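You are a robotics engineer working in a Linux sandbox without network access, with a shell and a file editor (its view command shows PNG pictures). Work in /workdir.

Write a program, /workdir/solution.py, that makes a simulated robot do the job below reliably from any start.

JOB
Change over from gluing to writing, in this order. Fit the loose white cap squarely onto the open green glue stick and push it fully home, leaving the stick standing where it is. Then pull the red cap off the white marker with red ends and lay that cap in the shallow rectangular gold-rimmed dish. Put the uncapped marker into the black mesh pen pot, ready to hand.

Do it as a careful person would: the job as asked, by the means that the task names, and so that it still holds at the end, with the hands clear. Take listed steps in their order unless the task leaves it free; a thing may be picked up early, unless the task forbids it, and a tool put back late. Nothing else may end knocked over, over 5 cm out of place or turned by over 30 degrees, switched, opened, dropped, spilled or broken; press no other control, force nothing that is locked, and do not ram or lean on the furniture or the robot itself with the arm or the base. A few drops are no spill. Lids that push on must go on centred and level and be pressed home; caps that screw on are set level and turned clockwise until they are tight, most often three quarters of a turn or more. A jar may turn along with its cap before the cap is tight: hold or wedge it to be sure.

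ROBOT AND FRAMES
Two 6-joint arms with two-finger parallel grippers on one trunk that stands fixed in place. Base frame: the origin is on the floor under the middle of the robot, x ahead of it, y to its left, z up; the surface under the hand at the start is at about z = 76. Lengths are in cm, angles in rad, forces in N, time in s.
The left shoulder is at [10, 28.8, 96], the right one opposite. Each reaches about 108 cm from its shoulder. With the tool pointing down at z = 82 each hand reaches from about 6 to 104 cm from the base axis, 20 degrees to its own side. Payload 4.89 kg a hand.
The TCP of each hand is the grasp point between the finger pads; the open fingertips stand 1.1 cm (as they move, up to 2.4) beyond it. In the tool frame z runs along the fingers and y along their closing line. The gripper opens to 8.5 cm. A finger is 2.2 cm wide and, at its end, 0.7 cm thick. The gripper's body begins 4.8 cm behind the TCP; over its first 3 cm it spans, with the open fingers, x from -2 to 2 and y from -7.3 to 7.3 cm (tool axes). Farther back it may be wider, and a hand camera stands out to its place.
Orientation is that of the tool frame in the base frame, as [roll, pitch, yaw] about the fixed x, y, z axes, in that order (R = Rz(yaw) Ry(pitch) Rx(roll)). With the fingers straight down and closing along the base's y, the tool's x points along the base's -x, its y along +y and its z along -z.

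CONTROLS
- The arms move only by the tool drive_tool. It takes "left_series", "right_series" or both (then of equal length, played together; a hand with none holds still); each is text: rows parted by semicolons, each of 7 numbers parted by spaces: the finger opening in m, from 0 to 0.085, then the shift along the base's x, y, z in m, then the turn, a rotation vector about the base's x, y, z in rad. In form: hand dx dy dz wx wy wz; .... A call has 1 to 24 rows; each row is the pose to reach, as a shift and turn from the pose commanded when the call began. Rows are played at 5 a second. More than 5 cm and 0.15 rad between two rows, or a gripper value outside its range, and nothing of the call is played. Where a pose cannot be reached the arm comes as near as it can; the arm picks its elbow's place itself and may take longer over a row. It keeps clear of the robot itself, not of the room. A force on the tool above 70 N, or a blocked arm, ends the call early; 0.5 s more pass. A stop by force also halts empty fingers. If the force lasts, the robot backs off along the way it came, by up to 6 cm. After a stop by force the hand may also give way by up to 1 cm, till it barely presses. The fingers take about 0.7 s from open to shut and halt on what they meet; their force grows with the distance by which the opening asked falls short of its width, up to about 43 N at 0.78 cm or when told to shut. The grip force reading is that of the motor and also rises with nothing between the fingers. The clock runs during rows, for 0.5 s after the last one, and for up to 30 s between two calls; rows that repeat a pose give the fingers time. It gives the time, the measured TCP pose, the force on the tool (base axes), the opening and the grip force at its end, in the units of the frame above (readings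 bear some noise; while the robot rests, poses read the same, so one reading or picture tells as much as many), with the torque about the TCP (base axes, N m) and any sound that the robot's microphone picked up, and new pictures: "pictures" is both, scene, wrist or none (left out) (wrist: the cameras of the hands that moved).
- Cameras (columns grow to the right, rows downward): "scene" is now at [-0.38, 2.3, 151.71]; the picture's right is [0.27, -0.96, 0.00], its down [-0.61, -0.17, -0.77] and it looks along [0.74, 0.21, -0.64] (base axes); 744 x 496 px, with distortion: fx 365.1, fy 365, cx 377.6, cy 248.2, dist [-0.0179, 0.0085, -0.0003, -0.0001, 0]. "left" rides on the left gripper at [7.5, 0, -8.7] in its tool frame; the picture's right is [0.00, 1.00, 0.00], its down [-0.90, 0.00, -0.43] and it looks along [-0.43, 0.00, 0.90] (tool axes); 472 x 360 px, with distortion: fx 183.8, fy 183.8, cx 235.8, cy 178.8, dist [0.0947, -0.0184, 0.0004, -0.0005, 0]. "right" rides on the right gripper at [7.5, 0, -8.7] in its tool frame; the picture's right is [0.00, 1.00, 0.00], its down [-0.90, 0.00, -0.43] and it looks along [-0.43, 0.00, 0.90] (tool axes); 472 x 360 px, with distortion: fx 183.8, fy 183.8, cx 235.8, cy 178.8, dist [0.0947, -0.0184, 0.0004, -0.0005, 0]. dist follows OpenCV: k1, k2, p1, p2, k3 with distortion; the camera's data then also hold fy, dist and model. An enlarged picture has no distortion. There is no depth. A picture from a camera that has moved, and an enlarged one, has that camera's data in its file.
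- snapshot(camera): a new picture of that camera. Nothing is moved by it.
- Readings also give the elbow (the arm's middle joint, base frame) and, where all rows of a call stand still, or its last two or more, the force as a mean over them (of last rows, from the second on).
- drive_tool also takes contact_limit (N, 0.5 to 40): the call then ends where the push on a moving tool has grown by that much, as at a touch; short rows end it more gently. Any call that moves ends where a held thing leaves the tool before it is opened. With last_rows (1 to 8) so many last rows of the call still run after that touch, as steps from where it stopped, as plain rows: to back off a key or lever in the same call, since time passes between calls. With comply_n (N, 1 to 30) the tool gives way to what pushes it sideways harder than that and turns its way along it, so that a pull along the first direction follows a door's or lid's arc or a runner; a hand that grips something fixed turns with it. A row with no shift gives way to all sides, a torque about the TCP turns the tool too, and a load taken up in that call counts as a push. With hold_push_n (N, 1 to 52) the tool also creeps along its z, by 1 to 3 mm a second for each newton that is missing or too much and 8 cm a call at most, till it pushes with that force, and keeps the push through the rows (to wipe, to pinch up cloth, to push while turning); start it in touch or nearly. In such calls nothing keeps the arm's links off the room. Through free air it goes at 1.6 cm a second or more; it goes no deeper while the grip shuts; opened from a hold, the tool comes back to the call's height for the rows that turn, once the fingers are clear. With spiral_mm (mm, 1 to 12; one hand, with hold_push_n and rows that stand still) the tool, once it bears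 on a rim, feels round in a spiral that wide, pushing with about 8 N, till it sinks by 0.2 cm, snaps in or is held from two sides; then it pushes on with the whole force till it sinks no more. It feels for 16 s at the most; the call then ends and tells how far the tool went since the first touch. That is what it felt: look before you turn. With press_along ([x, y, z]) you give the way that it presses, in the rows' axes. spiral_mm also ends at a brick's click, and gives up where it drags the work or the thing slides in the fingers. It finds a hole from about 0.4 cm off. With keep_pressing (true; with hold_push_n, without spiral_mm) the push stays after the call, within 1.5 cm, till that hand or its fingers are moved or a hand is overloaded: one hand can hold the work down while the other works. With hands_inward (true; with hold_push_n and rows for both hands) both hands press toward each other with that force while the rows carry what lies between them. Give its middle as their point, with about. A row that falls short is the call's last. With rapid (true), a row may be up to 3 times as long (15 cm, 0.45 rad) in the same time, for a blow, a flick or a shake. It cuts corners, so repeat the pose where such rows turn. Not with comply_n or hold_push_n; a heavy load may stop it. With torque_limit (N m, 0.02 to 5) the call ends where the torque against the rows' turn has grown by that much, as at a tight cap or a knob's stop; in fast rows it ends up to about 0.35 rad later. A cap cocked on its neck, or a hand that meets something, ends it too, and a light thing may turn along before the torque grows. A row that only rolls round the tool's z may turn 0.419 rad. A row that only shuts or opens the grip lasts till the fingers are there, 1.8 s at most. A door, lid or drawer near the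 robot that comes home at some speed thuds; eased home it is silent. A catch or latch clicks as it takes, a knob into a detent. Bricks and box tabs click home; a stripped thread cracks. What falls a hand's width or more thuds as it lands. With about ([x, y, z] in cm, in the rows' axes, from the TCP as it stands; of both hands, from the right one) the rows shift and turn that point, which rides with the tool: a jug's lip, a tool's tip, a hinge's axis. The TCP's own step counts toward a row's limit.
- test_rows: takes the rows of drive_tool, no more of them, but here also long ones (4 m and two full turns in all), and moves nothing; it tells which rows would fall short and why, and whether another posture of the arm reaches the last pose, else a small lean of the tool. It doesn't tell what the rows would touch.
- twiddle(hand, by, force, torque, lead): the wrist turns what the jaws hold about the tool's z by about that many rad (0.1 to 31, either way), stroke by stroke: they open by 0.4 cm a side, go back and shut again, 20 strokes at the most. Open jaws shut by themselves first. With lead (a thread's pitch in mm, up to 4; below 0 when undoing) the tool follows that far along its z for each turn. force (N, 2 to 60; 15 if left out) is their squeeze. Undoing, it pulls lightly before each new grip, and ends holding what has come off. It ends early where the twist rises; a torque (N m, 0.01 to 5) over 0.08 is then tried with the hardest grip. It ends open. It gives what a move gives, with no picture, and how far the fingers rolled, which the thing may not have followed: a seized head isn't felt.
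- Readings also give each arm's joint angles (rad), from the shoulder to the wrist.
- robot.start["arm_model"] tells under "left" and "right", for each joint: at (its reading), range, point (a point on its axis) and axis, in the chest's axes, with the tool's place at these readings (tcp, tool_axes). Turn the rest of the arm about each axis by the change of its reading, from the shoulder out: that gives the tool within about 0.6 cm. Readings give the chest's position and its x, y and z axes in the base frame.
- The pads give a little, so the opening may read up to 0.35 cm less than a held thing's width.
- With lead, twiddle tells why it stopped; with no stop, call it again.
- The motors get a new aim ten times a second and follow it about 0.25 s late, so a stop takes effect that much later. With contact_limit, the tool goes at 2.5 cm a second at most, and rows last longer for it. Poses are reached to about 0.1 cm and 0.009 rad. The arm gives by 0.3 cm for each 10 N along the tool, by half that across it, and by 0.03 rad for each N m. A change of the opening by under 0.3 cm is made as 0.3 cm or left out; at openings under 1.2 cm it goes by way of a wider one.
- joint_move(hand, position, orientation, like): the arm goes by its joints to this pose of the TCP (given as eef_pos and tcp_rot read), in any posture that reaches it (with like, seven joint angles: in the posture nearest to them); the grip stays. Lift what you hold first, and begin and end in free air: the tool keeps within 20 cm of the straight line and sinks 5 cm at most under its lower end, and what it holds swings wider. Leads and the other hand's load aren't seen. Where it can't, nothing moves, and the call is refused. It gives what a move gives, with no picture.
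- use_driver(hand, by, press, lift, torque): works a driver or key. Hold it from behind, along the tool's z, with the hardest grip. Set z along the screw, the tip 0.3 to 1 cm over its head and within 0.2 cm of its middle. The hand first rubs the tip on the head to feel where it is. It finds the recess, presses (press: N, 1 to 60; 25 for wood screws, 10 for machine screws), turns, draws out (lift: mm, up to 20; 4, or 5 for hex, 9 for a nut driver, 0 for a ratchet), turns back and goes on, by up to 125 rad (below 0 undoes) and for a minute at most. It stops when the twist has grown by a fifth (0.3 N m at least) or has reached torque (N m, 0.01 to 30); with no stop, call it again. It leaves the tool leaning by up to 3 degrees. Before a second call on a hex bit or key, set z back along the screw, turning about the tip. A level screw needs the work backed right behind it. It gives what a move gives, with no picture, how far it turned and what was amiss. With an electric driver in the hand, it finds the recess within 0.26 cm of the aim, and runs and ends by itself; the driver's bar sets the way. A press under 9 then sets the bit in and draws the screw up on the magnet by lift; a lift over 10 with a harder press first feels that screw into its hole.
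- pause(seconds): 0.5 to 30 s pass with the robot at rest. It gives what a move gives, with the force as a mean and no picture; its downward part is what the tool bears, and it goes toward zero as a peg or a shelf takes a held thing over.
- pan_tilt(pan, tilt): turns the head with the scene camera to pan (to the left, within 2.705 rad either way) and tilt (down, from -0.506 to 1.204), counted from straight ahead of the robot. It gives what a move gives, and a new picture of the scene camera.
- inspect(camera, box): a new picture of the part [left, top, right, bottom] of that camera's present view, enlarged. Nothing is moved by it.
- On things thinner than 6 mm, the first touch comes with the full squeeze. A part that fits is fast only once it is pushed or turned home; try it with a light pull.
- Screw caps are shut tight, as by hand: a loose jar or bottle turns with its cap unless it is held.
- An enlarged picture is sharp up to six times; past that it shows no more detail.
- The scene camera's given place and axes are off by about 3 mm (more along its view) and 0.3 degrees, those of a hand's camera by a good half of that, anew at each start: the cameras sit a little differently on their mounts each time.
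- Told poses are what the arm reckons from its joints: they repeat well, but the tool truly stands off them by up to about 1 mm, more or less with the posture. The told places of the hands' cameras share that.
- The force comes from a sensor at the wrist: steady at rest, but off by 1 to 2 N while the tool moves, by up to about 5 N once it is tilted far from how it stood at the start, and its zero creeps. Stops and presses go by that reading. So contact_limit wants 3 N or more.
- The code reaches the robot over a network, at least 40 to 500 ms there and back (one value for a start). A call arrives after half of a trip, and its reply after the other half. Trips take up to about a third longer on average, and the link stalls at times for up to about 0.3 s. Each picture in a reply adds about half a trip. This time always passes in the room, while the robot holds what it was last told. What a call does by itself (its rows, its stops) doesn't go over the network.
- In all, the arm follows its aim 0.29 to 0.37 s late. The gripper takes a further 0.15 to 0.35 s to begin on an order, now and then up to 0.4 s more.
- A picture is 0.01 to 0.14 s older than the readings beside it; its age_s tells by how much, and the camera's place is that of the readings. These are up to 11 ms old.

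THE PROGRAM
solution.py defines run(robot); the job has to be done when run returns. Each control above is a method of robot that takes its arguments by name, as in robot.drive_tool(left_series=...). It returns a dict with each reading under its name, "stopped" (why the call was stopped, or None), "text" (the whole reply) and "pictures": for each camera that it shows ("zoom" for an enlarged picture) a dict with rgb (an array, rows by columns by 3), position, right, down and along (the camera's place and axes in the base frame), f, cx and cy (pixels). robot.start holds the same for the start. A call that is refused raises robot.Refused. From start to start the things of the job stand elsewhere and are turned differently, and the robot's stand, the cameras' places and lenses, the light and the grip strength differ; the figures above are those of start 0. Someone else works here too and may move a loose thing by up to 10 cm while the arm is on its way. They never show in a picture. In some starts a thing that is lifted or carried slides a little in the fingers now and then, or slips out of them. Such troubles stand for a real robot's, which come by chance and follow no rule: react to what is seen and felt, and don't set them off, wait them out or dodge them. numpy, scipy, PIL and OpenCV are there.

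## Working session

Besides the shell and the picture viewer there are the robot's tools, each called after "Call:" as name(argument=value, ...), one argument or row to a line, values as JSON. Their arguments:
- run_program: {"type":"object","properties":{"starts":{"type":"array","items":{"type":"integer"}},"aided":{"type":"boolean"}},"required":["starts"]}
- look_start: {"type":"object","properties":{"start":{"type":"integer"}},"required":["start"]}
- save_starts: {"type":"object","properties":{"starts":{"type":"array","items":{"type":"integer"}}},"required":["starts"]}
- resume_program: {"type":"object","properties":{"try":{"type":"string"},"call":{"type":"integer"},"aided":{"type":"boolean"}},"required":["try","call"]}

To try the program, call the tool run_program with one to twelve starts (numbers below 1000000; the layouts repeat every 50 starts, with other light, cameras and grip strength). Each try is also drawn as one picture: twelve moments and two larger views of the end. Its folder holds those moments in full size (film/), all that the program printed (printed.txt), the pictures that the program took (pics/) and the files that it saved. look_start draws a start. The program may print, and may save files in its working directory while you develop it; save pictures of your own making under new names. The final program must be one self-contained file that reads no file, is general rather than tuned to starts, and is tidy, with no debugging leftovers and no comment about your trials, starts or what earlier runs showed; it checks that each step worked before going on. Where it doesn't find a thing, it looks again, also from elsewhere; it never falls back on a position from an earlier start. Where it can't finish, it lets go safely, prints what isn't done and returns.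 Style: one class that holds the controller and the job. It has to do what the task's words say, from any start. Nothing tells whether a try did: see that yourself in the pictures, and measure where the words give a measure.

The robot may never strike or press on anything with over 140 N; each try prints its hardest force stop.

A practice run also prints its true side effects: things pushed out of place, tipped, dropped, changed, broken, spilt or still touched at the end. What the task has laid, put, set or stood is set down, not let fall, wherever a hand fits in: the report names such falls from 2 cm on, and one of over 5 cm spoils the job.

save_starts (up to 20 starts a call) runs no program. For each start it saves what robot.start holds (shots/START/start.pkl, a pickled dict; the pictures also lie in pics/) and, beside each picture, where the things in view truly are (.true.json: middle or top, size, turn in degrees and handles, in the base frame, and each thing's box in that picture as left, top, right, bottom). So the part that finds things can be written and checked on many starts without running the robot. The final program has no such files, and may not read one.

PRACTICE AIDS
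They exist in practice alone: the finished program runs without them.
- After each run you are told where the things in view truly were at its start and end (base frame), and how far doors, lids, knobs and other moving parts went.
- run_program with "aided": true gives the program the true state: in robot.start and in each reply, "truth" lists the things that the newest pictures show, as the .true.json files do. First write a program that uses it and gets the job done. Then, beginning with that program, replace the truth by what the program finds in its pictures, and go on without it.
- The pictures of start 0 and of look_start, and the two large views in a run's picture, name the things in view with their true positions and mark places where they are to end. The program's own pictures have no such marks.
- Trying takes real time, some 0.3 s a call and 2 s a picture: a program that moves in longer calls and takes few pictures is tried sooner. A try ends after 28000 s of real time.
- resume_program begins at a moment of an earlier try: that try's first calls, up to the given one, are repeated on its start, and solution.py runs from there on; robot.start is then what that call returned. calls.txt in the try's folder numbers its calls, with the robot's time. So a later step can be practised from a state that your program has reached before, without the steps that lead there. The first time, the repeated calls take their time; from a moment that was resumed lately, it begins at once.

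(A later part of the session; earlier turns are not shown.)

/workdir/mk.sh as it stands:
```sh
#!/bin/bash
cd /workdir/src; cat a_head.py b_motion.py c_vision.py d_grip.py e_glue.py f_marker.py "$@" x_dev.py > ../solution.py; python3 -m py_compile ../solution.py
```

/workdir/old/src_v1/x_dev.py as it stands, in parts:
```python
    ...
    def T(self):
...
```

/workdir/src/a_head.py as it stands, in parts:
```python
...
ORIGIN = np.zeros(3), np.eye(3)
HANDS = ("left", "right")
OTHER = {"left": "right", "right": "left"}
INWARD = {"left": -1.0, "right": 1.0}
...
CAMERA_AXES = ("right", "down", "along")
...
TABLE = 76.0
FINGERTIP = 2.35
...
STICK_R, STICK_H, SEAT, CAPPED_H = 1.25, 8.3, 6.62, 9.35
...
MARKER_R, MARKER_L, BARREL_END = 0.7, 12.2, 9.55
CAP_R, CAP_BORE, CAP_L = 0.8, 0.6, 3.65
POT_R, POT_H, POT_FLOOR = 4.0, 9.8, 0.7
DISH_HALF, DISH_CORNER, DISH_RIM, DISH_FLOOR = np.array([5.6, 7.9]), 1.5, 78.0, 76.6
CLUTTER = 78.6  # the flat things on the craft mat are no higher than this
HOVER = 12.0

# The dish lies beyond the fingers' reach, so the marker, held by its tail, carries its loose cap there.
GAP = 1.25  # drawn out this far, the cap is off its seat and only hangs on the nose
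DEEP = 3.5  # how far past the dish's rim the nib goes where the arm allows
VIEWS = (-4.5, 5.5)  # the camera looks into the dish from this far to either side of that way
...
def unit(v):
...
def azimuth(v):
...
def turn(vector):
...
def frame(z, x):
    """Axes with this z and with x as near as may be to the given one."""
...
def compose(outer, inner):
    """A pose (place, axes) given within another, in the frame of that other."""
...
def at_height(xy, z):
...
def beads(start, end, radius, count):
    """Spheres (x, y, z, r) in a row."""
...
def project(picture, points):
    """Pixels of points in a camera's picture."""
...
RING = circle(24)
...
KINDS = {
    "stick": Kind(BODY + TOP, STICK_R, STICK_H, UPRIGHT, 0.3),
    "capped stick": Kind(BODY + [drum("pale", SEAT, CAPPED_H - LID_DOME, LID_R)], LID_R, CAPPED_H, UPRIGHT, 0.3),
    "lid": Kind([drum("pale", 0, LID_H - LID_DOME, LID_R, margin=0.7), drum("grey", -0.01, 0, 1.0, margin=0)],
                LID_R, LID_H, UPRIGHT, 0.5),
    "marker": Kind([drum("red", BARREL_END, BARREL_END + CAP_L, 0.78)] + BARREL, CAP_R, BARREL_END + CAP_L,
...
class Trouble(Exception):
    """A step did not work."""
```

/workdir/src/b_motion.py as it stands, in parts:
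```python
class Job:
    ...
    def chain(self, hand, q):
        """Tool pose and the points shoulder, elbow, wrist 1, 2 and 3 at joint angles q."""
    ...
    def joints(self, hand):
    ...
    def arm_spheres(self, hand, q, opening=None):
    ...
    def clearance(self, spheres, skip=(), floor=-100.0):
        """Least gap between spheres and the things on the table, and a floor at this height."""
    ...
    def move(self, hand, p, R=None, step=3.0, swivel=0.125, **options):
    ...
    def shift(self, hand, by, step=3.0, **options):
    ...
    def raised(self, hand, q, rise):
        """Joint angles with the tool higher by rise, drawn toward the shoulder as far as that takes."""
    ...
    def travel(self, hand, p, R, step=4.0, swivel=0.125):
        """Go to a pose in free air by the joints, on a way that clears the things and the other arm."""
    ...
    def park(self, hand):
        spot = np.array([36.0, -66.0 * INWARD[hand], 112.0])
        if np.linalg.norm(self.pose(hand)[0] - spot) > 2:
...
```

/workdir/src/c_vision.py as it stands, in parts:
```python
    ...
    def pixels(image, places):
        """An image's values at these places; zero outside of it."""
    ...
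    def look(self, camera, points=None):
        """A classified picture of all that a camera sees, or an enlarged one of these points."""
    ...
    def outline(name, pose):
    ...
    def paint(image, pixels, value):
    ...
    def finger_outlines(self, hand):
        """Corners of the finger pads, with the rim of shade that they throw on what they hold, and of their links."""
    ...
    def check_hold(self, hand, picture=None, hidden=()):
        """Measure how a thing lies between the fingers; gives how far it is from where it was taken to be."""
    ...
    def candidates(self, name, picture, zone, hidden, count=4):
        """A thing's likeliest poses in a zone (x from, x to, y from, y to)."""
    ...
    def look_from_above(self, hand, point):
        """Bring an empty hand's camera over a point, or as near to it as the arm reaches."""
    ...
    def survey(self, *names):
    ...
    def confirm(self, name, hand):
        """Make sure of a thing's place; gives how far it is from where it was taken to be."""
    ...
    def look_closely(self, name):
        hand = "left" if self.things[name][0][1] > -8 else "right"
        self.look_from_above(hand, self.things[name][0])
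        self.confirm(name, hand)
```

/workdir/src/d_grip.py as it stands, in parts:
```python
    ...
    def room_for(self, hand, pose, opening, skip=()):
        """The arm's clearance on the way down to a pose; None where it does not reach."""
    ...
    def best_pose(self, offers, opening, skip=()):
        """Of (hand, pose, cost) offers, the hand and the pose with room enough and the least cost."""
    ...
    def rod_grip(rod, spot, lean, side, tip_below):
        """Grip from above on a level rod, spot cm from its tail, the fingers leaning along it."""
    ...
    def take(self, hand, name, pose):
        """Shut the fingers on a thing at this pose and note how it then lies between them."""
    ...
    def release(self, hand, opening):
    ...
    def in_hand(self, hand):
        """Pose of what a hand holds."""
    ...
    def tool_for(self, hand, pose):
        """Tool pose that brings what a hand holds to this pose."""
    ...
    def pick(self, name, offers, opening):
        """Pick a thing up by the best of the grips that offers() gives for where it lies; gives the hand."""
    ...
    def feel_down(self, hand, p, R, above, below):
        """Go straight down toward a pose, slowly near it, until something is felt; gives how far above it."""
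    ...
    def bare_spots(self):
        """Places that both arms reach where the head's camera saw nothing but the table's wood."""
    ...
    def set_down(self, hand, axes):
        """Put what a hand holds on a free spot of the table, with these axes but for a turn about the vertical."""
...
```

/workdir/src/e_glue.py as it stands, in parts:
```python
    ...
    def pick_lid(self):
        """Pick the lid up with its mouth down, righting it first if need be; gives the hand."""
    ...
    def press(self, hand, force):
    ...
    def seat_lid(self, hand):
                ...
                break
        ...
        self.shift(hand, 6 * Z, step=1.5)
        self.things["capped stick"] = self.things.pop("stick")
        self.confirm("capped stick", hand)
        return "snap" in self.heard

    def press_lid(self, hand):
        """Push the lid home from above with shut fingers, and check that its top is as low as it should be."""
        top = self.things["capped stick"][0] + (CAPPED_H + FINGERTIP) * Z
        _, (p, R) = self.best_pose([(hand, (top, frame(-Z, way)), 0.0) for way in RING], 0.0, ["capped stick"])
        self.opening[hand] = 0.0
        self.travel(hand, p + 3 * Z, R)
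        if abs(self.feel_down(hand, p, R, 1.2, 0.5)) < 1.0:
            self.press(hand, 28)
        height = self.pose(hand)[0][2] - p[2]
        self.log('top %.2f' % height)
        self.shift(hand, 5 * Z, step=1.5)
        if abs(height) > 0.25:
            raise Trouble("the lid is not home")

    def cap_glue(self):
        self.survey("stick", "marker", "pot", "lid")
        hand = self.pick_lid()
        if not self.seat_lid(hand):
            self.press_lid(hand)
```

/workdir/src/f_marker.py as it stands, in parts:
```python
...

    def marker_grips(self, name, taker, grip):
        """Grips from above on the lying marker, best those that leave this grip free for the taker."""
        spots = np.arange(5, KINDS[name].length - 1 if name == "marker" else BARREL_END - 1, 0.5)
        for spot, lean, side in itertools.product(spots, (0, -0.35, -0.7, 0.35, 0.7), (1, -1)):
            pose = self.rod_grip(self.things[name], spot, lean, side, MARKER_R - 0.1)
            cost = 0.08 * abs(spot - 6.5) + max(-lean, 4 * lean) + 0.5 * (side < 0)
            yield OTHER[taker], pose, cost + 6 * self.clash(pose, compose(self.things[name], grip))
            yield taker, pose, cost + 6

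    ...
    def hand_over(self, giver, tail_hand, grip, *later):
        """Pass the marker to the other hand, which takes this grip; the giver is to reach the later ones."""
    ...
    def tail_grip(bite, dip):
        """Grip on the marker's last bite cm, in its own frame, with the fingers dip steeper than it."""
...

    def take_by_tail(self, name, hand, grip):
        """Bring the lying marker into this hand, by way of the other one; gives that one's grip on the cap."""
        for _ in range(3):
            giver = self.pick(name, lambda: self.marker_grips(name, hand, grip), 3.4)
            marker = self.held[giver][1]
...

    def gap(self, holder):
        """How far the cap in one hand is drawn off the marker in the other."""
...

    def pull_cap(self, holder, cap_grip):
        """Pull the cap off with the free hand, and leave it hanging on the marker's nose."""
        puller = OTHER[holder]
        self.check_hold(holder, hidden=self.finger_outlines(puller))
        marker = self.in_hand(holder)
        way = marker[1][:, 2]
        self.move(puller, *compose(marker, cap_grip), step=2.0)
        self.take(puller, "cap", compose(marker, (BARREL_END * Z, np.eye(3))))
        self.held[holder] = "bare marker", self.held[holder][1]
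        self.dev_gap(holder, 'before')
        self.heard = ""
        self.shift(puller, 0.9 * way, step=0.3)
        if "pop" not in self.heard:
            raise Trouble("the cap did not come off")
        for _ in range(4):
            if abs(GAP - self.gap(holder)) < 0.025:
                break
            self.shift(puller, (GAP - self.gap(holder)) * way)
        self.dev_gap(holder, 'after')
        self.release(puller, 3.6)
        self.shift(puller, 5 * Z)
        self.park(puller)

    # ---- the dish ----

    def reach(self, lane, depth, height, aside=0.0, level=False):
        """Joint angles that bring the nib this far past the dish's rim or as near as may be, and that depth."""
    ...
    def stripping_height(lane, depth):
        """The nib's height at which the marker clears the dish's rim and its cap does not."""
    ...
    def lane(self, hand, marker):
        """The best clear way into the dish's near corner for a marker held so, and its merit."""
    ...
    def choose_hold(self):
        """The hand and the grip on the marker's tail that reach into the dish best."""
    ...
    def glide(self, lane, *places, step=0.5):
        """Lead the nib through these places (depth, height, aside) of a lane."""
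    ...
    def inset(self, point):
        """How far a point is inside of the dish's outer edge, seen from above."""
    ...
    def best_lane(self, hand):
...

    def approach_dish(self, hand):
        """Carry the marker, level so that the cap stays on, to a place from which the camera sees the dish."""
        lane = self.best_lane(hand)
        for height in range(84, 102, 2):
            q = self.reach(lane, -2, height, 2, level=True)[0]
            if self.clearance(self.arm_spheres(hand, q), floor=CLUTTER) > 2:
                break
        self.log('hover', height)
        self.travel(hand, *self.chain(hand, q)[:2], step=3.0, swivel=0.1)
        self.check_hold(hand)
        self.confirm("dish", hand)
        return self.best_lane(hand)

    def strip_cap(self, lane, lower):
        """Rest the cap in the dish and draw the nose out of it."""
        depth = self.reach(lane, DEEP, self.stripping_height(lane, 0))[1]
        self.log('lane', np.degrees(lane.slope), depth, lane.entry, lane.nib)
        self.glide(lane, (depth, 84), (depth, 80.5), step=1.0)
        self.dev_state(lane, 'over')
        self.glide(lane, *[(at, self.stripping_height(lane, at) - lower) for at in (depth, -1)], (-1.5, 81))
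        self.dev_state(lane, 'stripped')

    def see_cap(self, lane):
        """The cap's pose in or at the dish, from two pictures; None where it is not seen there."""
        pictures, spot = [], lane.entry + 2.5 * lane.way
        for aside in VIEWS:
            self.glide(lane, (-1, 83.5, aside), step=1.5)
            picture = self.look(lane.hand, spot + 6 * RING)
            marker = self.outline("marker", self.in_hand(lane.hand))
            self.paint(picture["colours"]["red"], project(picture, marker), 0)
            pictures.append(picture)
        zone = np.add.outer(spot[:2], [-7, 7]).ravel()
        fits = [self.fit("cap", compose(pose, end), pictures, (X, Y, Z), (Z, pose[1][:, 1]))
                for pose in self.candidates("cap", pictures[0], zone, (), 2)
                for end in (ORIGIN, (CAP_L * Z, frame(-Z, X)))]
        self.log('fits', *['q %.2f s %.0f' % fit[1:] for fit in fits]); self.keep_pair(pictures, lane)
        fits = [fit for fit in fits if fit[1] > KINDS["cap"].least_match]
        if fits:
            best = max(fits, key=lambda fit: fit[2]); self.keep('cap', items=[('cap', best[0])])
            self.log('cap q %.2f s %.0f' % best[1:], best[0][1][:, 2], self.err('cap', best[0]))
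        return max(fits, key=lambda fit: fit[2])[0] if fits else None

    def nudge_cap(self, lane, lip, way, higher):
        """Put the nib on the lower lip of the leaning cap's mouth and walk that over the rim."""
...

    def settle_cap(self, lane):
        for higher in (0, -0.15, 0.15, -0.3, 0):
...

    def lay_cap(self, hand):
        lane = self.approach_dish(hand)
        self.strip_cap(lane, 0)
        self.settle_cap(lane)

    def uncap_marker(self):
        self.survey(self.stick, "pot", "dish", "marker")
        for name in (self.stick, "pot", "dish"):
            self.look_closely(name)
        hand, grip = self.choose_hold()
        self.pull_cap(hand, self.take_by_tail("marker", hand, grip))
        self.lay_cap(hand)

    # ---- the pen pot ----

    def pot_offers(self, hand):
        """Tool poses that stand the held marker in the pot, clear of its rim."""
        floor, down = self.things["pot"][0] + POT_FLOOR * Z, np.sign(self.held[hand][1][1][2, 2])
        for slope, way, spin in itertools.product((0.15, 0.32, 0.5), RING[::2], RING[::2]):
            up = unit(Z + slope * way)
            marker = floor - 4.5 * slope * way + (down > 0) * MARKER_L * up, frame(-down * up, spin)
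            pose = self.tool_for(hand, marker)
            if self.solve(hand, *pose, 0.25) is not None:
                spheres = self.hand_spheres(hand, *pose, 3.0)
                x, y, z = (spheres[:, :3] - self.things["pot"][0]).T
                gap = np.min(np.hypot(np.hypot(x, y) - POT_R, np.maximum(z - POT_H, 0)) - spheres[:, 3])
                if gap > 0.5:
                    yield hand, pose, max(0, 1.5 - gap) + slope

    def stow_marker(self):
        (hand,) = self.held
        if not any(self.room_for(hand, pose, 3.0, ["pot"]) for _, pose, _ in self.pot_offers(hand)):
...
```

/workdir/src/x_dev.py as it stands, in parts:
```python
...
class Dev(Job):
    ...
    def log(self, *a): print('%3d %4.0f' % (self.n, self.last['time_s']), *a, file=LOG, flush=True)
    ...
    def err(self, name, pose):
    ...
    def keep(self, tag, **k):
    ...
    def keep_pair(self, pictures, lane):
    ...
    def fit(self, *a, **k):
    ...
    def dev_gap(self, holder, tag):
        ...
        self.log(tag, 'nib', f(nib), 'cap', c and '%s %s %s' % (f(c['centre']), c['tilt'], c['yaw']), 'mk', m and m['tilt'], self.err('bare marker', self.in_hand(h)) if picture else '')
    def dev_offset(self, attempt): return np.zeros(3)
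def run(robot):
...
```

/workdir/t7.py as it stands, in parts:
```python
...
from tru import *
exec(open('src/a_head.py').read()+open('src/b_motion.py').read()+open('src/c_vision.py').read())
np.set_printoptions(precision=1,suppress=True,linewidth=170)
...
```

Call:
resume_program(
  try="033_start19",
  call=62,
  aided=true,
)

```text
start 19: the program ran to its end; ended at 142 s after 11 calls; force stops 0; side effects: red marker is still touched; picture: runs/035_start19/film.png
truly, at the start (base frame, cm): glue stick middle [59.9, 12.8, 80.1], turned -42.0 degrees; red marker middle [70.1, 9.1, 76.8], turned 0.0 degrees; gold-rimmed dish middle [125.8, 0.7, 77.1], turned -90.0 degrees; pen pot middle [75.6, -39.8, 80.9], turned 80.0 degrees; glue stick cap middle [72.0, 27.0, 77.3], turned -90.0 degrees; red marker cap middle [70.2, 14.4, 76.8], turned 0.0 degrees
truly, at the end (base frame, cm): glue stick middle [59.9, 12.8, 80.1], turned -42.0 degrees; red marker middle [112.1, 3.5, 84.7], turned -141.0 degrees; gold-rimmed dish middle [125.8, 0.7, 77.1], turned -90.0 degrees; pen pot middle [75.6, -39.8, 80.9], turned 80.0 degrees; paper trimmer middle [101.8, 6.3, 77.4], turned -102.0 degrees; trimmer rail middle [99.3, 0.8, 77.8], turned to -0.0 degrees (shut 0.0, open 100.0); black offcut middle [105.6, -3.1, 76.6], its own corners [[100.7, -0.3, 76.4], [104.5, -8.6, 76.3], [110.5, -5.9, 76.5], [106.7, 2.4, 76.5]], 100% lying open; swing-out ruler middle [105.0, 16.4, 77.2], turned to 0.0 degrees (shut 0.0, open 90.0); width stop middle [117.3, 1.4, 78.0], slid to 0.0 (shut 0.0, open 9.0); camper card middle [114.6, -3.3, 76.6], its own corners [[109.8, 0.8, 76.5], [109.3, -6.8, 76.7], [119.5, -7.4, 76.5], [120.0, 0.1, 76.4]], 100%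 lying open; card with little trees middle [115.4, -2.8, 76.5], its own corners [[110.3, 1.1, 76.4], [110.2, -6.5, 76.6], [120.4, -6.7, 76.3], [120.5, 0.9, 76.3]], 100% lying open; open glitter star middle [112.5, 18.1, 76.5], turned -50.0 degrees; clear charm box middle [96.5, -7.9, 77.6], turned -102.0 degrees; pink craft mat middle [107.0, 23.1, 76.1], turned -90.0 degrees; red marker cap middle [123.2, 5.9, 77.4], turned -103.0 degrees; gold aeroplane middle [124.1, 2.8, 76.8], turned -68.0 degrees
truly, parts that move: swing-out ruler turns from 0 (shut) to 90 (open) degrees: 0 at the start, 0 to 0 on the way, 0 at the end; trimmer rail turns from 0 (shut) to 100 (open) degrees: -0 at the start, -0 to -0 on the way, -0 at the end; width stop slides from 0 (shut) to 90 (open) mm: 0 at the start, 0 to 0 on the way, 0 at the end
```

```bash
cd /workdir && cat runs/035_start19/log.txt
```

```text
 66  123 fits q 0.78 s 119 q 0.78 s 255
 66  123 cap q 0.78 s 255 [ 0.86 -0.24 -0.45] [ 0.09 -0.18  0.07] tilt 116
 66  123 lip [120.49   6.33  78.57] 0.09903211991694683
 67  128 before nib (-0.5 2.2 78.81) cap (2.0 2.6 78.10) 116 -143.0 mk 101 
 68  132 pushed nib (1.9 2.6 78.31) cap (3.0 2.7 77.40) 90 -103.0 mk 101 
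 69  137 after nib (-1.3 1.9 81.99) cap (3.0 2.7 77.40) 90 -103.0 mk 101 
 73  141 fits q 0.69 s 200 q 0.80 s 92
 73  141 cap q 0.69 s 200 [ 0.97 -0.24 -0.04] [ 0.04 -0.24  0.01] tilt 90
 73  141 lip [121.43   6.11  77.  ] 1.0418607620889748
 73  141 cpu 3
```

```bash
cd /workdir && cat > t26.py <<'E'
exec(open('t25.py').read().split("spot=lane")[0])
spot=lane.entry+2.5*lane.way
rng=np.random.default_rng(0); h=lane.hand; m=j.mounts[h]
for k in range(30):
    zone = np.add.outer(spot[:2]+rng.normal(0,0.3,2)*(k>0), [-7, 7]).ravel(); pics2=[]
    for p in pics:
        Rc=np.column_stack([p[a] for a in CAMERA_AXES]); Rm=np.column_stack([m[a] for a in CAMERA_AXES]); R=Rc@Rm.T; t=p['position']-R@m['position']
        p=dict(p,position=p['position']+R@j.mount_error[h]+rng.normal(0,0.03,3))
        j.paint(p['colours']['red'],project(p,j.outline('marker',compose((t,R),j.held[h][1]))),0); pics2.append(p)
    out=[]
    for pose in j.candidates('cap',pics2[0],zone,(),2):
        out.append('cand %s %s'%(pose[0],pose[1][:2,2]))
        for end in (ORIGIN, (CAP_L * Z, frame(-Z, X))):
            f=j.fit("cap", compose(pose, end), pics2, (X, Y, Z), (Z, pose[1][:, 1])); out.append('%.2f %.0f'%f[1:])
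    print(*out)
E
python3 t26.py
```

```text
cand [122.19   6.72  76.8 ] [ 0.87 -0.5 ] 0.44 46 0.35 51 cand [122.66   2.11  76.8 ] [-0.71  0.71] 0.00 -8 -0.04 -14
cand [121.8   5.9  76.8] [ 0.97 -0.26] 0.68 183 0.78 92
cand [125.37   5.24  76.8 ] [-0.97  0.26] 0.77 92 0.68 185
cand [125.81   4.56  76.8 ] [-0.97  0.26] 0.78 92 0.68 185
cand [125.49   4.69  76.8 ] [-0.97  0.26] 0.78 92 0.68 183
cand [125.96   4.99  76.8 ] [-0.97  0.26] 0.77 93 0.68 184
cand [125.28   4.93  76.8 ] [-0.97  0.26] 0.77 92 0.68 185
cand [122.14   5.69  76.8 ] [ 0.97 -0.26] 0.68 178 0.77 92
cand [122.29   6.64  76.8 ] [ 0.87 -0.5 ] 0.70 181 0.78 91
cand [122.49   6.53  76.8 ] [ 0.87 -0.5 ] 0.67 183 0.76 91
cand [125.41   4.7   76.8 ] [-0.87  0.5 ] 0.77 88 0.71 168 cand [125.32   9.6   76.8 ] [ 0.5  -0.87] -1.14 -43 -1.05 -4
cand [121.78   5.98  76.8 ] [ 0.97 -0.26] 0.69 186 0.77 92
cand [122.24   6.54  76.8 ] [ 0.87 -0.5 ] 0.67 183 0.78 91
cand [122.27   5.89  76.8 ] [ 0.97 -0.26] 0.66 173 0.68 93
cand [126.31   4.59  76.8 ] [-0.97  0.26] 0.77 92 0.67 180 cand [122.26   1.08  76.8 ] [-0.5   0.87] -0.85 -4 -0.92 -56
cand [125.77   4.79  76.8 ] [-0.97  0.26] 0.78 92 0.68 183
cand [125.37   5.02  76.8 ] [-0.97  0.26] 0.78 91 0.68 178
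cand [125.96   4.88  76.8 ] [-0.97  0.26] 0.77 91 0.66 179
cand [125.45   4.78  76.8 ] [-0.87  0.5 ] 0.67 92 0.71 163 cand [118.96   3.28  76.8 ] [ 0.5  -0.87] -0.91 5 -0.90 4
cand [125.28   5.18  76.8 ] [-0.97  0.26] 0.69 94 0.70 179
cand [122.35   6.63  76.8 ] [ 0.87 -0.5 ] 0.70 181 0.77 89
cand [122.5    5.75  76.8 ] [ 0.97 -0.26] 0.66 173 0.78 90
cand [125.89   4.84  76.8 ] [-0.97  0.26] 0.77 92 0.68 184
cand [126.2    4.69  76.8 ] [-0.97  0.26] 0.77 91 0.69 186
cand [122.34   5.46  76.8 ] [ 0.97 -0.26] 0.68 184 0.77 93
cand [121.81   6.09  76.8 ] [ 0.97 -0.26] 0.68 181 0.77 93
cand [125.39   4.95  76.8 ] [-0.97  0.26] 0.77 93 0.69 183
cand [122.01   6.11  76.8 ] [ 0.97 -0.26] 0.69 189 0.78 92
cand [125.39   4.94  76.8 ] [-0.97  0.26] 0.78 89 0.70 181
cand [122.37   5.95  76.8 ] [ 0.97 -0.26] 0.69 187 0.77 93
```

```bash
cd /workdir && mkdir -p old/src_v4 && cp src/*.py old/src_v4/ && python3 - <<'E'
import re
s=open('src/f_marker.py').read()

# pull_cap
a=s.index('    def pull_cap'); b=s.index('    # ---- the dish ----')
s=s[:a]+'''    def pull_cap(self, holder, cap_grip):
        """Pull the cap off with the free hand, and leave it hanging on the marker's nose."""
        puller = OTHER[holder]
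        self.check_hold(holder, hidden=self.finger_outlines(puller))
        marker = self.in_hand(holder)
        way = marker[1][:, 2]
        self.move(puller, *compose(marker, cap_grip), step=2.0)
        self.take(puller, "marker", marker)
        self.heard = ""
        self.shift(puller, 0.9 * way, step=0.3)
        if "pop" not in self.heard:
            raise Trouble("the cap did not come off")
        self.marker = "bare marker"
        self.held[holder] = self.marker, self.held[holder][1]
        self.held[puller] = "cap", compose(self.held[puller][1], (BARREL_END * Z, np.eye(3)))
        for _ in range(4):
            if abs(GAP - self.gap(holder)) < 0.025:
                break
            self.shift(puller, (GAP - self.gap(holder)) * way)
        self.dev_gap(holder, 'after')
        self.release(puller, 3.6)
        self.withdraw(puller)

'''+s[b:]

a=s.index('    def approach_dish'); b=s.index('    def nudge_cap')
s=s[:a]+'''    def approach_dish(self, hand):
        """Carry the marker, level so that the cap stays on, to a place from which the camera sees the dish."""
        lane = self.best_lane(hand)
        for height in range(84, 102, 2):
            q = self.reach(lane, -2, height, 2, level=True)[0]
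            if self.clearance(self.arm_spheres(hand, q), floor=CLUTTER) > 2:
                break
        self.log('hover', height)
        self.travel(hand, *self.chain(hand, q)[:2], step=3.0, swivel=0.1)
        self.check_hold(hand)
        self.confirm("dish", hand)
        return self.best_lane(hand)

    def carries_cap(self, hand):
        """Whether the cap hangs on the nose: then it is red beyond the nib."""
        beyond = compose(self.in_hand(hand), ([-0.3, 0, MARKER_L + 1.0], np.eye(3)))[0]
        picture = self.look(hand, beyond + 3 * RING)
        self.keep('nose', items=[('bare marker', self.in_hand(hand))])
        red = self.pixels(picture["colours"]["red"], project(picture, beyond + 0.3 * RING)).mean()
        self.log('nose %.2f' % red)
        return red > 0

    def strip_cap(self, lane, lower):
        """Rest the cap in the dish and draw the nose out of it."""
        depth = self.reach(lane, DEEP, self.stripping_height(lane, 0))[1]
        self.log('lane', np.degrees(lane.slope), depth, lane.entry, lane.nib)
        self.glide(lane, (-1, 84), (depth, 84), (depth, 80.5), step=1.0)
        self.dev_state(lane, 'over')
        self.glide(lane, *[(at, self.stripping_height(lane, at) - lower) for at in (depth, -1)], (-1.5, 81))
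        self.dev_state(lane, 'stripped')
        self.glide(lane, (-1, 83.5, VIEWS[0]), step=1.5)

    def see_cap(self, lane):
        """The cap's pose in or at the dish, from two pictures."""
        spot = lane.entry + 2.5 * lane.way
        for height, span in ((83.5, 6), (87, 11)):
            pictures = []
            for aside in VIEWS:
                self.glide(lane, (-1, height, aside), step=1.5)
                pictures.append(self.look(lane.hand, spot + span * RING))
                marker = self.outline("marker", self.in_hand(lane.hand))
                self.paint(pictures[-1]["colours"]["red"], project(pictures[-1], marker), 0)
            zone, eye = np.add.outer(spot[:2], [-span - 1, span + 1]).ravel(), pictures[0]["position"]
            fits = [self.fit("cap", compose((p + rise * unit(eye - p), R), end), pictures, (X, Y, Z), (Z, R[:, 1]))
                    for p, R in self.candidates("cap", pictures[0], zone, (), 2) for rise in (0.8, 1.8)
                    for end in (ORIGIN, (CAP_L * Z, frame(-Z, X)))]
            self.log('fits', *['q %.2f s %.0f' % fit[1:] for fit in fits]); self.keep_pair(pictures, lane)
            fits = [fit for fit in fits if fit[1] > KINDS["cap"].least_match]
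            if fits:
                best = max(fits, key=lambda fit: fit[2]); self.keep('cap', items=[('cap', best[0])])
                self.log('cap q %.2f s %.0f' % best[1:], best[0][1][:, 2], self.err('cap', best[0]))
                return max(fits, key=lambda fit: fit[2])[0]
        raise Trouble("the red cap is not to be seen at the dish")

'''+s[b:]

a=s.index('    def settle_cap'); b=s.index('    # ---- the pen pot ----')
s=s[:a]+'''    def lay_cap(self, hand):
        """Leave the cap in the dish, and see to it that it lies there and does not lean on the rim."""
        lane = self.approach_dish(hand)
        for lower in (0, 0.15, 0.3):
            if self.carries_cap(hand):
                self.strip_cap(lane, lower)
        mouth, axes = self.see_cap(lane)
        for higher in (0, -0.15, 0.15, -0.3):
            lip = mouth - (CAP_BORE - 0.12) * frame(axes[:, 2], Z)[:, 0]
            self.log('lip', lip, self.inset(lip))
            if lip[2] < DISH_RIM - 0.2 or self.inset(lip) > 1.2:
                break
            self.nudge_cap(lane, lip, axes[:, 2], higher)
            mouth, axes = self.see_cap(lane)
        middle = mouth + CAP_L / 2 * axes[:, 2]
        self.log('inset %.2f' % self.inset(middle), middle)
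        if self.inset(middle) < 0.7 or middle[2] > DISH_RIM + 0.7:
            raise Trouble("the red cap is not in the dish")

    def uncap_marker(self):
        if not self.held:
            if self.marker != "marker":
                raise Trouble("the marker and its cap have fallen apart")
            self.survey("capped stick", "pot", "dish", "marker")
            for name in ("capped stick", "pot", "dish"):
                self.look_closely(name)
            hand, grip = self.choose_hold()
            self.pull_cap(hand, self.take_by_tail(hand, grip))
        self.lay_cap(*self.held)

'''+s[b:]

s=s.replace('def marker_grips(self, name, taker, grip):','def marker_grips(self, taker, grip):')
s=s.replace('''        spots = np.arange(5, KINDS[name].length - 1 if name == "marker" else BARREL_END - 1, 0.5)
''','''        marker, spots = self.things[self.marker], np.arange(5, 12.1 if self.marker == "marker" else 8.6, 0.5)
''').replace('self.rod_grip(self.things[name], spot','self.rod_grip(marker, spot').replace('compose(self.things[name], grip))','compose(marker, grip))')
s=s.replace('def take_by_tail(self, name, hand, grip):','def take_by_tail(self, hand, grip):').replace('self.pick(name, lambda: self.marker_grips(name, hand, grip), 3.4)','self.pick(self.marker, lambda: self.marker_grips(hand, grip), 3.4)')

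a=s.index('    def stow_marker')
s=s[:a]+'''    def marker_in_pot(self):
        """Whether one of the marker's red ends shows in the pot's mouth."""
        hand = self.look_closely("pot")
        mouth = self.things["pot"][0] + np.vstack([POT_R * RING + POT_H * Z, (POT_R + 1) * RING + MARKER_L * Z])
        picture = self.look(hand, mouth)
        inside = np.zeros(picture["rgb"].shape[:2], np.uint8)
        self.paint(inside, project(picture, mouth), 1)
        self.keep('pot', items=[('pot', self.things['pot'])]); self.log('in pot %.4f' % np.mean(picture["colours"]["red"][inside > 0] > 0.5))
        return np.mean(picture["colours"]["red"][inside > 0] > 0.5) > 0.004

    def stand_in_pot(self, hand):
        for _ in range(4):
            _, (p, R) = self.best_pose(self.pot_offers(hand), 3.0, ["pot"])
            self.travel(hand, p + HOVER * Z, R)
            if max(self.check_hold(hand), self.confirm("pot", hand)) < 0.6:
                break
        _, (p, R) = self.best_pose(self.pot_offers(hand), 3.0, ["pot"])
        self.travel(hand, p + HOVER * Z, R)
        height = self.feel_down(hand, p, R, 1.5, 0.8)
        self.log('pot floor %.2f' % height, R[:, 2])
        if height > 1.5:
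            raise Trouble("the marker met something on the way into the pot")
        self.release(hand, 3.0)
        self.shift(hand, HOVER * Z, step=2.0)

    def stow_marker(self):
        if not self.held:
            self.survey("capped stick", "pot")
            if self.marker_in_pot():
                return
            self.survey("capped stick", "pot", self.marker)
            hand = "left" if self.things["pot"][0][1] > 0 else "right"
            self.take_by_tail(hand, self.tail_grip(1.5, 0.4))
            self.withdraw(OTHER[hand])
        (hand,) = self.held
        if not any(self.room_for(hand, pose, 3.0, ["pot"]) for _, pose, _ in self.pot_offers(hand)):
            self.hand_over(hand, hand, self.rod_grip(ORIGIN, 7.7, -0.9, -1, 0.6))
            self.withdraw(hand)
        self.stand_in_pot(*self.held)
        if not self.marker_in_pot():
            raise Trouble("the marker is not in the pot")
'''
open('src/f_marker.py','w').write(s)

s=open('src/c_vision.py').read()
s=s.replace('''        self.look_from_above(hand, self.things[name][0])
        self.confirm(name, hand)
''','''        self.look_from_above(hand, self.things[name][0])
        self.confirm(name, hand)
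        return hand
''')
open('src/c_vision.py','w').write(s)

s=open('src/b_motion.py').read()
s+='''
    def rise(self, hand):
        self.move(hand, *self.chain(hand, self.raised(hand, self.joints(hand), HOVER))[:2], step=2.0)

    def withdraw(self, hand):
        """Take an empty hand back the way its fingers point, and out of the way."""
        p, R = self.pose(hand)
        self.move(hand, p - 6 * R[:, 2], step=2.0)
        self.park(hand)
'''
open('src/b_motion.py','w').write(s)

s=open('src/a_head.py').read()
s=s.replace('''        self.heard = ""
        pictures''','''        self.marker = "marker"  # its name, which changes when the cap comes off
        self.heard = ""
        pictures''')
open('src/a_head.py','w').write(s)

s=open('src/e_glue.py').read()
a=s.index('    def cap_glue')
s=s[:a]+'''    def cap_glue(self):
        if "capped stick" in self.things:
            return self.press_lid(self.look_closely("capped stick"))
        self.survey("stick", "marker", "pot", "lid")
        hand = self.pick_lid()
        if not self.seat_lid(hand):
            self.press_lid(hand)
'''
open('src/e_glue.py','w').write(s)
E
sed -n '/def set_down/,$p' src/d_grip.py
```

```text
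    def set_down(self, hand, axes):
        """Put what a hand holds on a free spot of the table, with these axes but for a turn about the vertical."""
        name, here = self.held[hand][0], self.in_hand(hand)[0]
        kind, offers = KINDS[name], []
        middle = kind.length / 2 if abs(axes[2, 2]) > 0.5 else kind.radius
        for spot, way in itertools.product(self.bare_spots(), RING[::2]):
            R = turn(azimuth(way) * Z) @ axes
            crowding = max(0, 6 + kind.length / 2 - self.clearance(beads(spot, spot, 0, 1)))
            offers.append((hand, self.tool_for(hand, (spot + middle * Z - kind.length / 2 * R[:, 2], R)),
                           0.2 * crowding + 0.02 * np.linalg.norm(spot - here) + 0.02 * abs(spot[1])))
        opening = 2 * kind.radius + 1.6
        _, (p, R) = self.best_pose(offers, opening)
        self.travel(hand, p + 7 * Z, R)
        self.feel_down(hand, p, R, 1.2, 0.8)
        self.things[name] = compose((p, R), self.held[hand][1])
        self.release(hand, opening)
        self.shift(hand, HOVER * Z, step=2.0)
```

```bash
cd /workdir && python3 - <<'E'
s=open('src/d_grip.py').read()
a=s.index('    def set_down')
s=s[:a]+'''    def set_down(self, hand, axes):
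        """Put what a hand holds on a free spot of the table, with these axes but for a turn about the vertical."""
        name, here = self.held[hand][0], self.in_hand(hand)[0]
        kind, offers = KINDS[name], []
        height = TABLE - self.outline(name, (np.zeros(3), axes))[:, 2].min()
        for spot, way in itertools.product(self.bare_spots(), RING[::2]):
            R = turn(azimuth(way) * Z) @ axes
            crowding = max(0, 6 + kind.length / 2 - self.clearance(beads(spot, spot, 0, 1)))
            offers.append((hand, self.tool_for(hand, (at_height(spot - kind.length / 2 * R[:, 2], height), R)),
                           0.2 * crowding + 0.02 * np.linalg.norm(spot - here) + 0.02 * abs(spot[1])))
        opening = 2 * kind.radius + 1.6
        _, (p, R) = self.best_pose(offers, opening)
        self.travel(hand, p + 7 * Z, R)
        self.feel_down(hand, p, R, 1.2, 0.8)
        self.things[name] = compose((p, R), self.held[hand][1])
        self.release(hand, opening)
        self.shift(hand, HOVER * Z, step=2.0)

    def put_back(self, hand):
        """Set down what a hand holds in the posture that has the fingers steepest; a marker's tail stays raised."""
        name, (_, axes) = self.held[hand]
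        way = axes[:, 2]
        down = max([np.cross(way, Y), np.cross(Y, way)] + [way, -way] * (name == "lid"), key=lambda v: v[2])
        self.set_down(hand, frame(-down - 0.2 * (down[2] < 0.6) * way, Y).T @ axes)

    def free_hands(self, keep=None):
        """Take the hands away from whatever they are at, and set down what they hold but for the thing to keep."""
        holder = next(iter(self.held), None)
        for hand in HANDS:
            if hand != holder:
                self.release(hand, min(8.5, self.last[hand + "_width"] + 2))
                self.withdraw(hand)
        if holder:
            self.rise(holder)
            if self.held[holder][0] != keep:
                self.put_back(holder)
                self.park(holder)
'''
open('src/d_grip.py','w').write(s)

s=open('src/b_motion.py').read()
s=s.replace('''        spot = np.array([36.0, -66.0 * INWARD[hand], 112.0])''','''        spot = np.array([36.0, -66.0 * INWARD[hand], PARKING])''')
s=s.replace('''        self.move(hand, p - 6 * R[:, 2], step=2.0)
''','''        if p[2] < PARKING - 1:
            self.move(hand, p - 6 * R[:, 2], step=2.0)
''')
open('src/b_motion.py','w').write(s)
s=open('src/a_head.py').read()
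s=s.replace('HOVER = 12.0\n','HOVER, PARKING = 12.0, 112.0\nATTEMPTS = 5\n')
open('src/a_head.py','w').write(s)

s=open('src/e_glue.py').read()
a=s.index('        self.heard = ""\n        self.press(hand, 24)')
s=s[:a]+'''        self.things["capped stick"] = self.things.pop("stick")
        self.heard = ""
        self.press(hand, 24)
        self.log('pushed %.2f' % (self.pose(hand)[0][2] - p[2]), self.last[hand + '_wrist_force'], self.T.get('glue stick cap', {}).get('centre'), self.T.get('glue stick', {}).get('centre'))
        self.release(hand, 4.0)
        self.shift(hand, 6 * Z, step=1.5)
        self.confirm("capped stick", hand)

    def press_lid(self):
        """Push the lid home from above with shut fingers, and check that its top is as low as it should be."""
        hand = self.look_closely("capped stick")
        top = self.things["capped stick"][0] + (CAPPED_H + FINGERTIP) * Z
        _, (p, R) = self.best_pose([(hand, (top, frame(-Z, way)), 0.0) for way in RING], 0.0, ["capped stick"])
        self.opening[hand] = 0.0
        self.travel(hand, p + 4 * Z, R)
        height = self.feel_down(hand, p, R, 1.2, 0.5)
        if not np.isfinite(height):
            del self.things["capped stick"]
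            raise Trouble("the lid is not on the stick")
        if height < 1.0:
            self.press(hand, 28)
            self.shift(hand, 1.5 * Z, step=0.5)
            height = self.feel_down(hand, p, R, 1.0, 0.5)
        self.log('top %.2f' % height)
        self.shift(hand, 5 * Z, step=1.5)
        if abs(height) > 0.2:
            raise Trouble("the lid is not home")

    def cap_glue(self):
        if "capped stick" not in self.things:
            self.survey("stick", "marker", "pot", "lid")
            self.seat_lid(self.pick_lid())
        if "snap" not in self.heard:
            self.press_lid()
'''
open('src/e_glue.py','w').write(s)

open('src/g_run.py','w').write('''
    # ---- the job ----

    def persist(self, step, keep=None):
        """Try a step until it works, clearing up after each trouble; tells whether it did."""
        for attempt in range(ATTEMPTS):
            try:
                if attempt:
                    self.free_hands(keep)
                step()
                return True
            except (Trouble, self.robot.Refused) as trouble:
                print("Trouble:", trouble)
                self.log('TROUBLE', trouble)
        return False

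    def run(self):
        steps = [(self.cap_glue, "push the white cap home on the glue stick"),
                 (self.uncap_marker, "lay the marker's red cap in the dish"),
                 (self.stow_marker, "put the uncapped marker into the pen pot")]
        while steps and self.persist(steps[0][0], keep="bare marker"):
            steps.pop(0)
        if not self.persist(self.free_hands):
            steps.append((None, "clear the hands"))
        print("Not done: " + "; ".join(words for _, words in steps) if steps else "Done.")
''')
s=open('src/x_dev.py').read()
s=s.replace("""    def dev_offset""","""    def travel(self, hand, *a, **k):
        self.slope = []; Job.travel(self, hand, *a, **k)
    def play(self, paths, *a, **k):
        for h, path in paths.items():
            if self.held.get(h, [0])[0] == 'bare marker' and len(path) > 15 and not getattr(self, 'laid', 0):
                s = [-np.degrees(np.arcsin((R @ self.held[h][1][1])[2, 2])) for p, R in path]
                if max(s) > 17 and max(s) < 50: self.log('slope', min(s), max(s))
        return Job.play(self, paths, *a, **k)
    def lay_cap(self, hand):
        Job.lay_cap(self, hand); self.laid = 1
    def dev_offset""")
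open('src/x_dev.py','w').write(s)
E
./mk.sh g_run.py && python3 -m pyflakes solution.py 2>/dev/null | head; python3 -c "import scipy;print(scipy.__version__)"
```

```text
1.16.1
```

Call:
run_program(
  starts=[0,1,2,3],
  aided=true,
)

```text
start 0: the program ran to its end; ended at 50 s after 27 calls; force stops 0; side effects: none; picture: runs/036_start0/film.png
truly, at the start (base frame, cm): glue stick middle [52.3, 33.2, 80.1], turned -137.0 degrees; red marker middle [60.1, 9.1, 76.8], turned 0.0 degrees; gold-rimmed dish middle [115.8, 0.7, 77.1], turned -90.0 degrees; pen pot middle [73.7, -23.0, 80.9], turned 25.0 degrees; glue stick cap middle [62.0, 27.0, 77.3], turned -90.0 degrees
truly, at the end (base frame, cm): glue stick middle [52.4, 33.2, 80.1], turned -137.0 degrees; red marker middle [60.1, 9.1, 76.8], turned 0.0 degrees; gold-rimmed dish middle [115.8, 0.7, 77.1], turned -90.0 degrees; pen pot middle [73.7, -23.0, 80.9], turned 25.0 degrees; glue stick cap middle [52.4, 33.2, 84.0], turned -90.0 degrees; red marker cap middle [60.2, 14.4, 76.8], turned 0.0 degrees; big sheet of black cardstock middle [90.2, 30.2, 76.6], its own corners [[84.8, 47.1, 76.4], [72.6, 32.7, 76.3], [95.6, 13.4, 77.7], [107.8, 27.7, 76.5]], 100% lying open; orange wheel-print strip middle [90.6, 38.6, 76.5], its own corners [[82.5, 44.6, 76.4], [97.3, 30.8, 76.5], [98.8, 32.5, 76.5], [84.0, 46.3, 76.4]], 100% lying open
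truly, parts that move: swing-out ruler turns from 0 (shut) to 90 (open) degrees: 0 at the start, 0 to 0 on the way, 0 at the end; trimmer rail turns from 0 (shut) to 100 (open) degrees: -0 at the start, -0 to -0 on the way, -0 at the end
EXC 'Dev' object has no attribute 'marker'

start 1: the program ran to its end; ended at 52 s after 27 calls; force stops 0; side effects: none; picture: runs/036_start1/film.png
truly, at the start (base frame, cm): glue stick middle [58.6, 26.3, 80.1], turned -136.0 degrees; red marker middle [70.1, 9.1, 76.8], turned 0.0 degrees; gold-rimmed dish middle [125.8, 0.7, 77.1], turned -90.0 degrees; pen pot middle [71.3, -43.6, 80.9], turned 38.0 degrees; glue stick cap middle [72.0, 27.0, 77.3], turned -90.0 degrees; red marker cap middle [70.2, 14.4, 76.8], turned 0.0 degrees
truly, at the end (base frame, cm): glue stick middle [58.8, 26.1, 80.1], turned -136.0 degrees; red marker middle [70.1, 9.1, 76.8], turned 0.0 degrees; gold-rimmed dish middle [125.8, 0.7, 77.1], turned -90.0 degrees; pen pot middle [71.3, -43.6, 80.9], turned 38.0 degrees; glue stick cap middle [58.8, 26.1, 84.0], turned -95.0 degrees; red marker cap middle [70.2, 14.4, 76.8], turned 0.0 degrees; big sheet of black cardstock middle [100.2, 30.2, 76.6], its own corners [[94.8, 47.1, 76.4], [82.6, 32.7, 76.3], [105.6, 13.4, 77.7], [117.8, 27.7, 76.5]], 100% lying open
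truly, parts that move: swing-out ruler turns from 0 (shut) to 90 (open) degrees: 0 at the start, 0 to 0 on the way, 0 at the end; trimmer rail turns from 0 (shut) to 100 (open) degrees: -0 at the start, -0 to -0 on the way, -0 at the end
EXC 'Dev' object has no attribute 'marker'

start 2: the program ran to its end; ended at 52 s after 34 calls; force stops 0; side effects: none; picture: runs/036_start2/film.png
truly, at the start (base frame, cm): glue stick middle [60.5, 27.7, 80.1], turned 177.0 degrees; red marker middle [65.1, 14.1, 76.8], turned 0.0 degrees; gold-rimmed dish middle [120.8, 5.7, 77.1], turned -90.0 degrees; pen pot middle [72.3, -37.8, 80.9], turned 153.0 degrees; glue stick cap middle [67.0, 32.0, 77.3], turned -90.0 degrees; red marker cap middle [65.2, 19.4, 76.8], turned 0.0 degrees
truly, at the end (base frame, cm): glue stick middle [60.6, 27.6, 80.1], turned 177.0 degrees; red marker middle [65.1, 14.1, 76.8], turned 0.0 degrees; gold-rimmed dish middle [120.8, 5.7, 77.1], turned -90.0 degrees; pen pot middle [72.3, -37.8, 80.9], turned 153.0 degrees; glue stick cap middle [60.6, 27.6, 84.0], turned -86.0 degrees; red marker cap middle [65.2, 19.4, 76.8], turned 0.0 degrees; big sheet of black cardstock middle [95.2, 35.2, 76.6], its own corners [[89.8, 52.1, 76.4], [77.6, 37.7, 76.3], [100.6, 18.4, 77.7], [112.8, 32.7, 76.5]], 100% lying open; orange wheel-print strip middle [95.6, 43.5, 76.5], its own corners [[87.5, 49.6, 76.4], [102.3, 35.8, 76.5], [103.8, 37.5, 76.5], [89.0, 51.3, 76.4]], 100% lying open; paper trimmer middle [96.8, 11.3, 77.4], turned -102.0 degrees; trimmer rail middle [94.3, 5.8, 77.8], turned to -0.0 degrees (shut 0.0, open 100.0); swing-out ruler middle [100.0, 21.4, 77.2], turned to 0.0 degrees (shut 0.0, open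 90.0); gold button middle [88.6, -2.0, 77.4], turned 97.0 degrees; pink craft mat middle [102.0, 28.1, 76.1], turned -90.0 degrees; gold button middle [91.2, -1.5, 77.1], turned 80.0 degrees
truly, parts that move: swing-out ruler turns from 0 (shut) to 90 (open) degrees: 0 at the start, 0 to 0 on the way, 0 at the end; trimmer rail turns from 0 (shut) to 100 (open) degrees: -0 at the start, -0 to -0 on the way, -0 at the end
EXC 'Dev' object has no attribute 'marker'

start 3: the program ran to its end; ended at 59 s after 27 calls; force stops 0; side effects: none; picture: runs/036_start3/film.png
truly, at the start (base frame, cm): glue stick middle [56.9, 37.8, 80.1], turned -134.0 degrees; red marker middle [60.1, 9.1, 76.8], turned 0.0 degrees; gold-rimmed dish middle [115.8, 0.7, 77.1], turned -90.0 degrees; pen pot middle [53.9, -17.9, 80.9], turned 68.0 degrees
truly, at the end (base frame, cm): glue stick middle [57.0, 37.8, 80.1], turned -135.0 degrees; red marker middle [60.1, 9.1, 76.8], turned 0.0 degrees; gold-rimmed dish middle [115.8, 0.7, 77.1], turned -90.0 degrees; pen pot middle [53.9, -17.9, 80.9], turned 68.0 degrees; glue stick cap middle [57.0, 37.8, 84.0], turned -75.0 degrees; red marker cap middle [60.2, 14.4, 76.8], turned 0.0 degrees; orange wheel-print strip middle [90.6, 38.6, 76.5], its own corners [[82.5, 44.6, 76.4], [97.3, 30.8, 76.5], [98.8, 32.5, 76.5], [84.0, 46.3, 76.4]], 100% lying open; big sheet of black cardstock middle [90.2, 30.2, 76.6], its own corners [[84.8, 47.1, 76.4], [72.6, 32.7, 76.3], [95.6, 13.4, 77.7], [107.8, 27.7, 76.5]], 100% lying open; fern card middle [86.8, 59.9, 76.3], its own corners [[80.5, 60.7, 76.0], [84.3, 54.1, 76.3], [93.1, 59.2, 76.2], [89.4, 65.8, 76.0]], 100% lying open; beach snapshot middle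 [75.5, 73.0, 76.2], its own corners [[69.9, 80.2, 76.0], [71.0, 65.1, 76.0], [81.1, 65.8, 76.0], [80.1, 80.9, 76.1]], 100% lying open; black compass die-cut middle [95.2, 53.3, 76.3], turned -93.0 degrees
truly, parts that move: swing-out ruler turns from 0 (shut) to 90 (open) degrees: 0 at the start, 0 to 0 on the way, 0 at the end; trimmer rail turns from 0 (shut) to 100 (open) degrees: -0 at the start, -0 to -0 on the way, -0 at the end
EXC 'Dev' object has no attribute 'marker'
```

```bash
cd /workdir && grep -n "self.heard = \"\"" src/*.py | head -3; python3 - <<'E'
s=open('src/b_motion.py').read()
s=s.replace('''        self.heard = ""
        pictures''','''        self.marker = "marker"  # its name, which changes when the cap comes off
        self.heard = ""
        pictures''')
open('src/b_motion.py','w').write(s)
E
./mk.sh g_run.py; grep -c 'self.marker = "marker"' solution.py
```

```text
src/b_motion.py:8:        self.heard = ""
src/e_glue.py:69:        self.heard = ""
src/f_marker.py:85:        self.heard = ""
1
```

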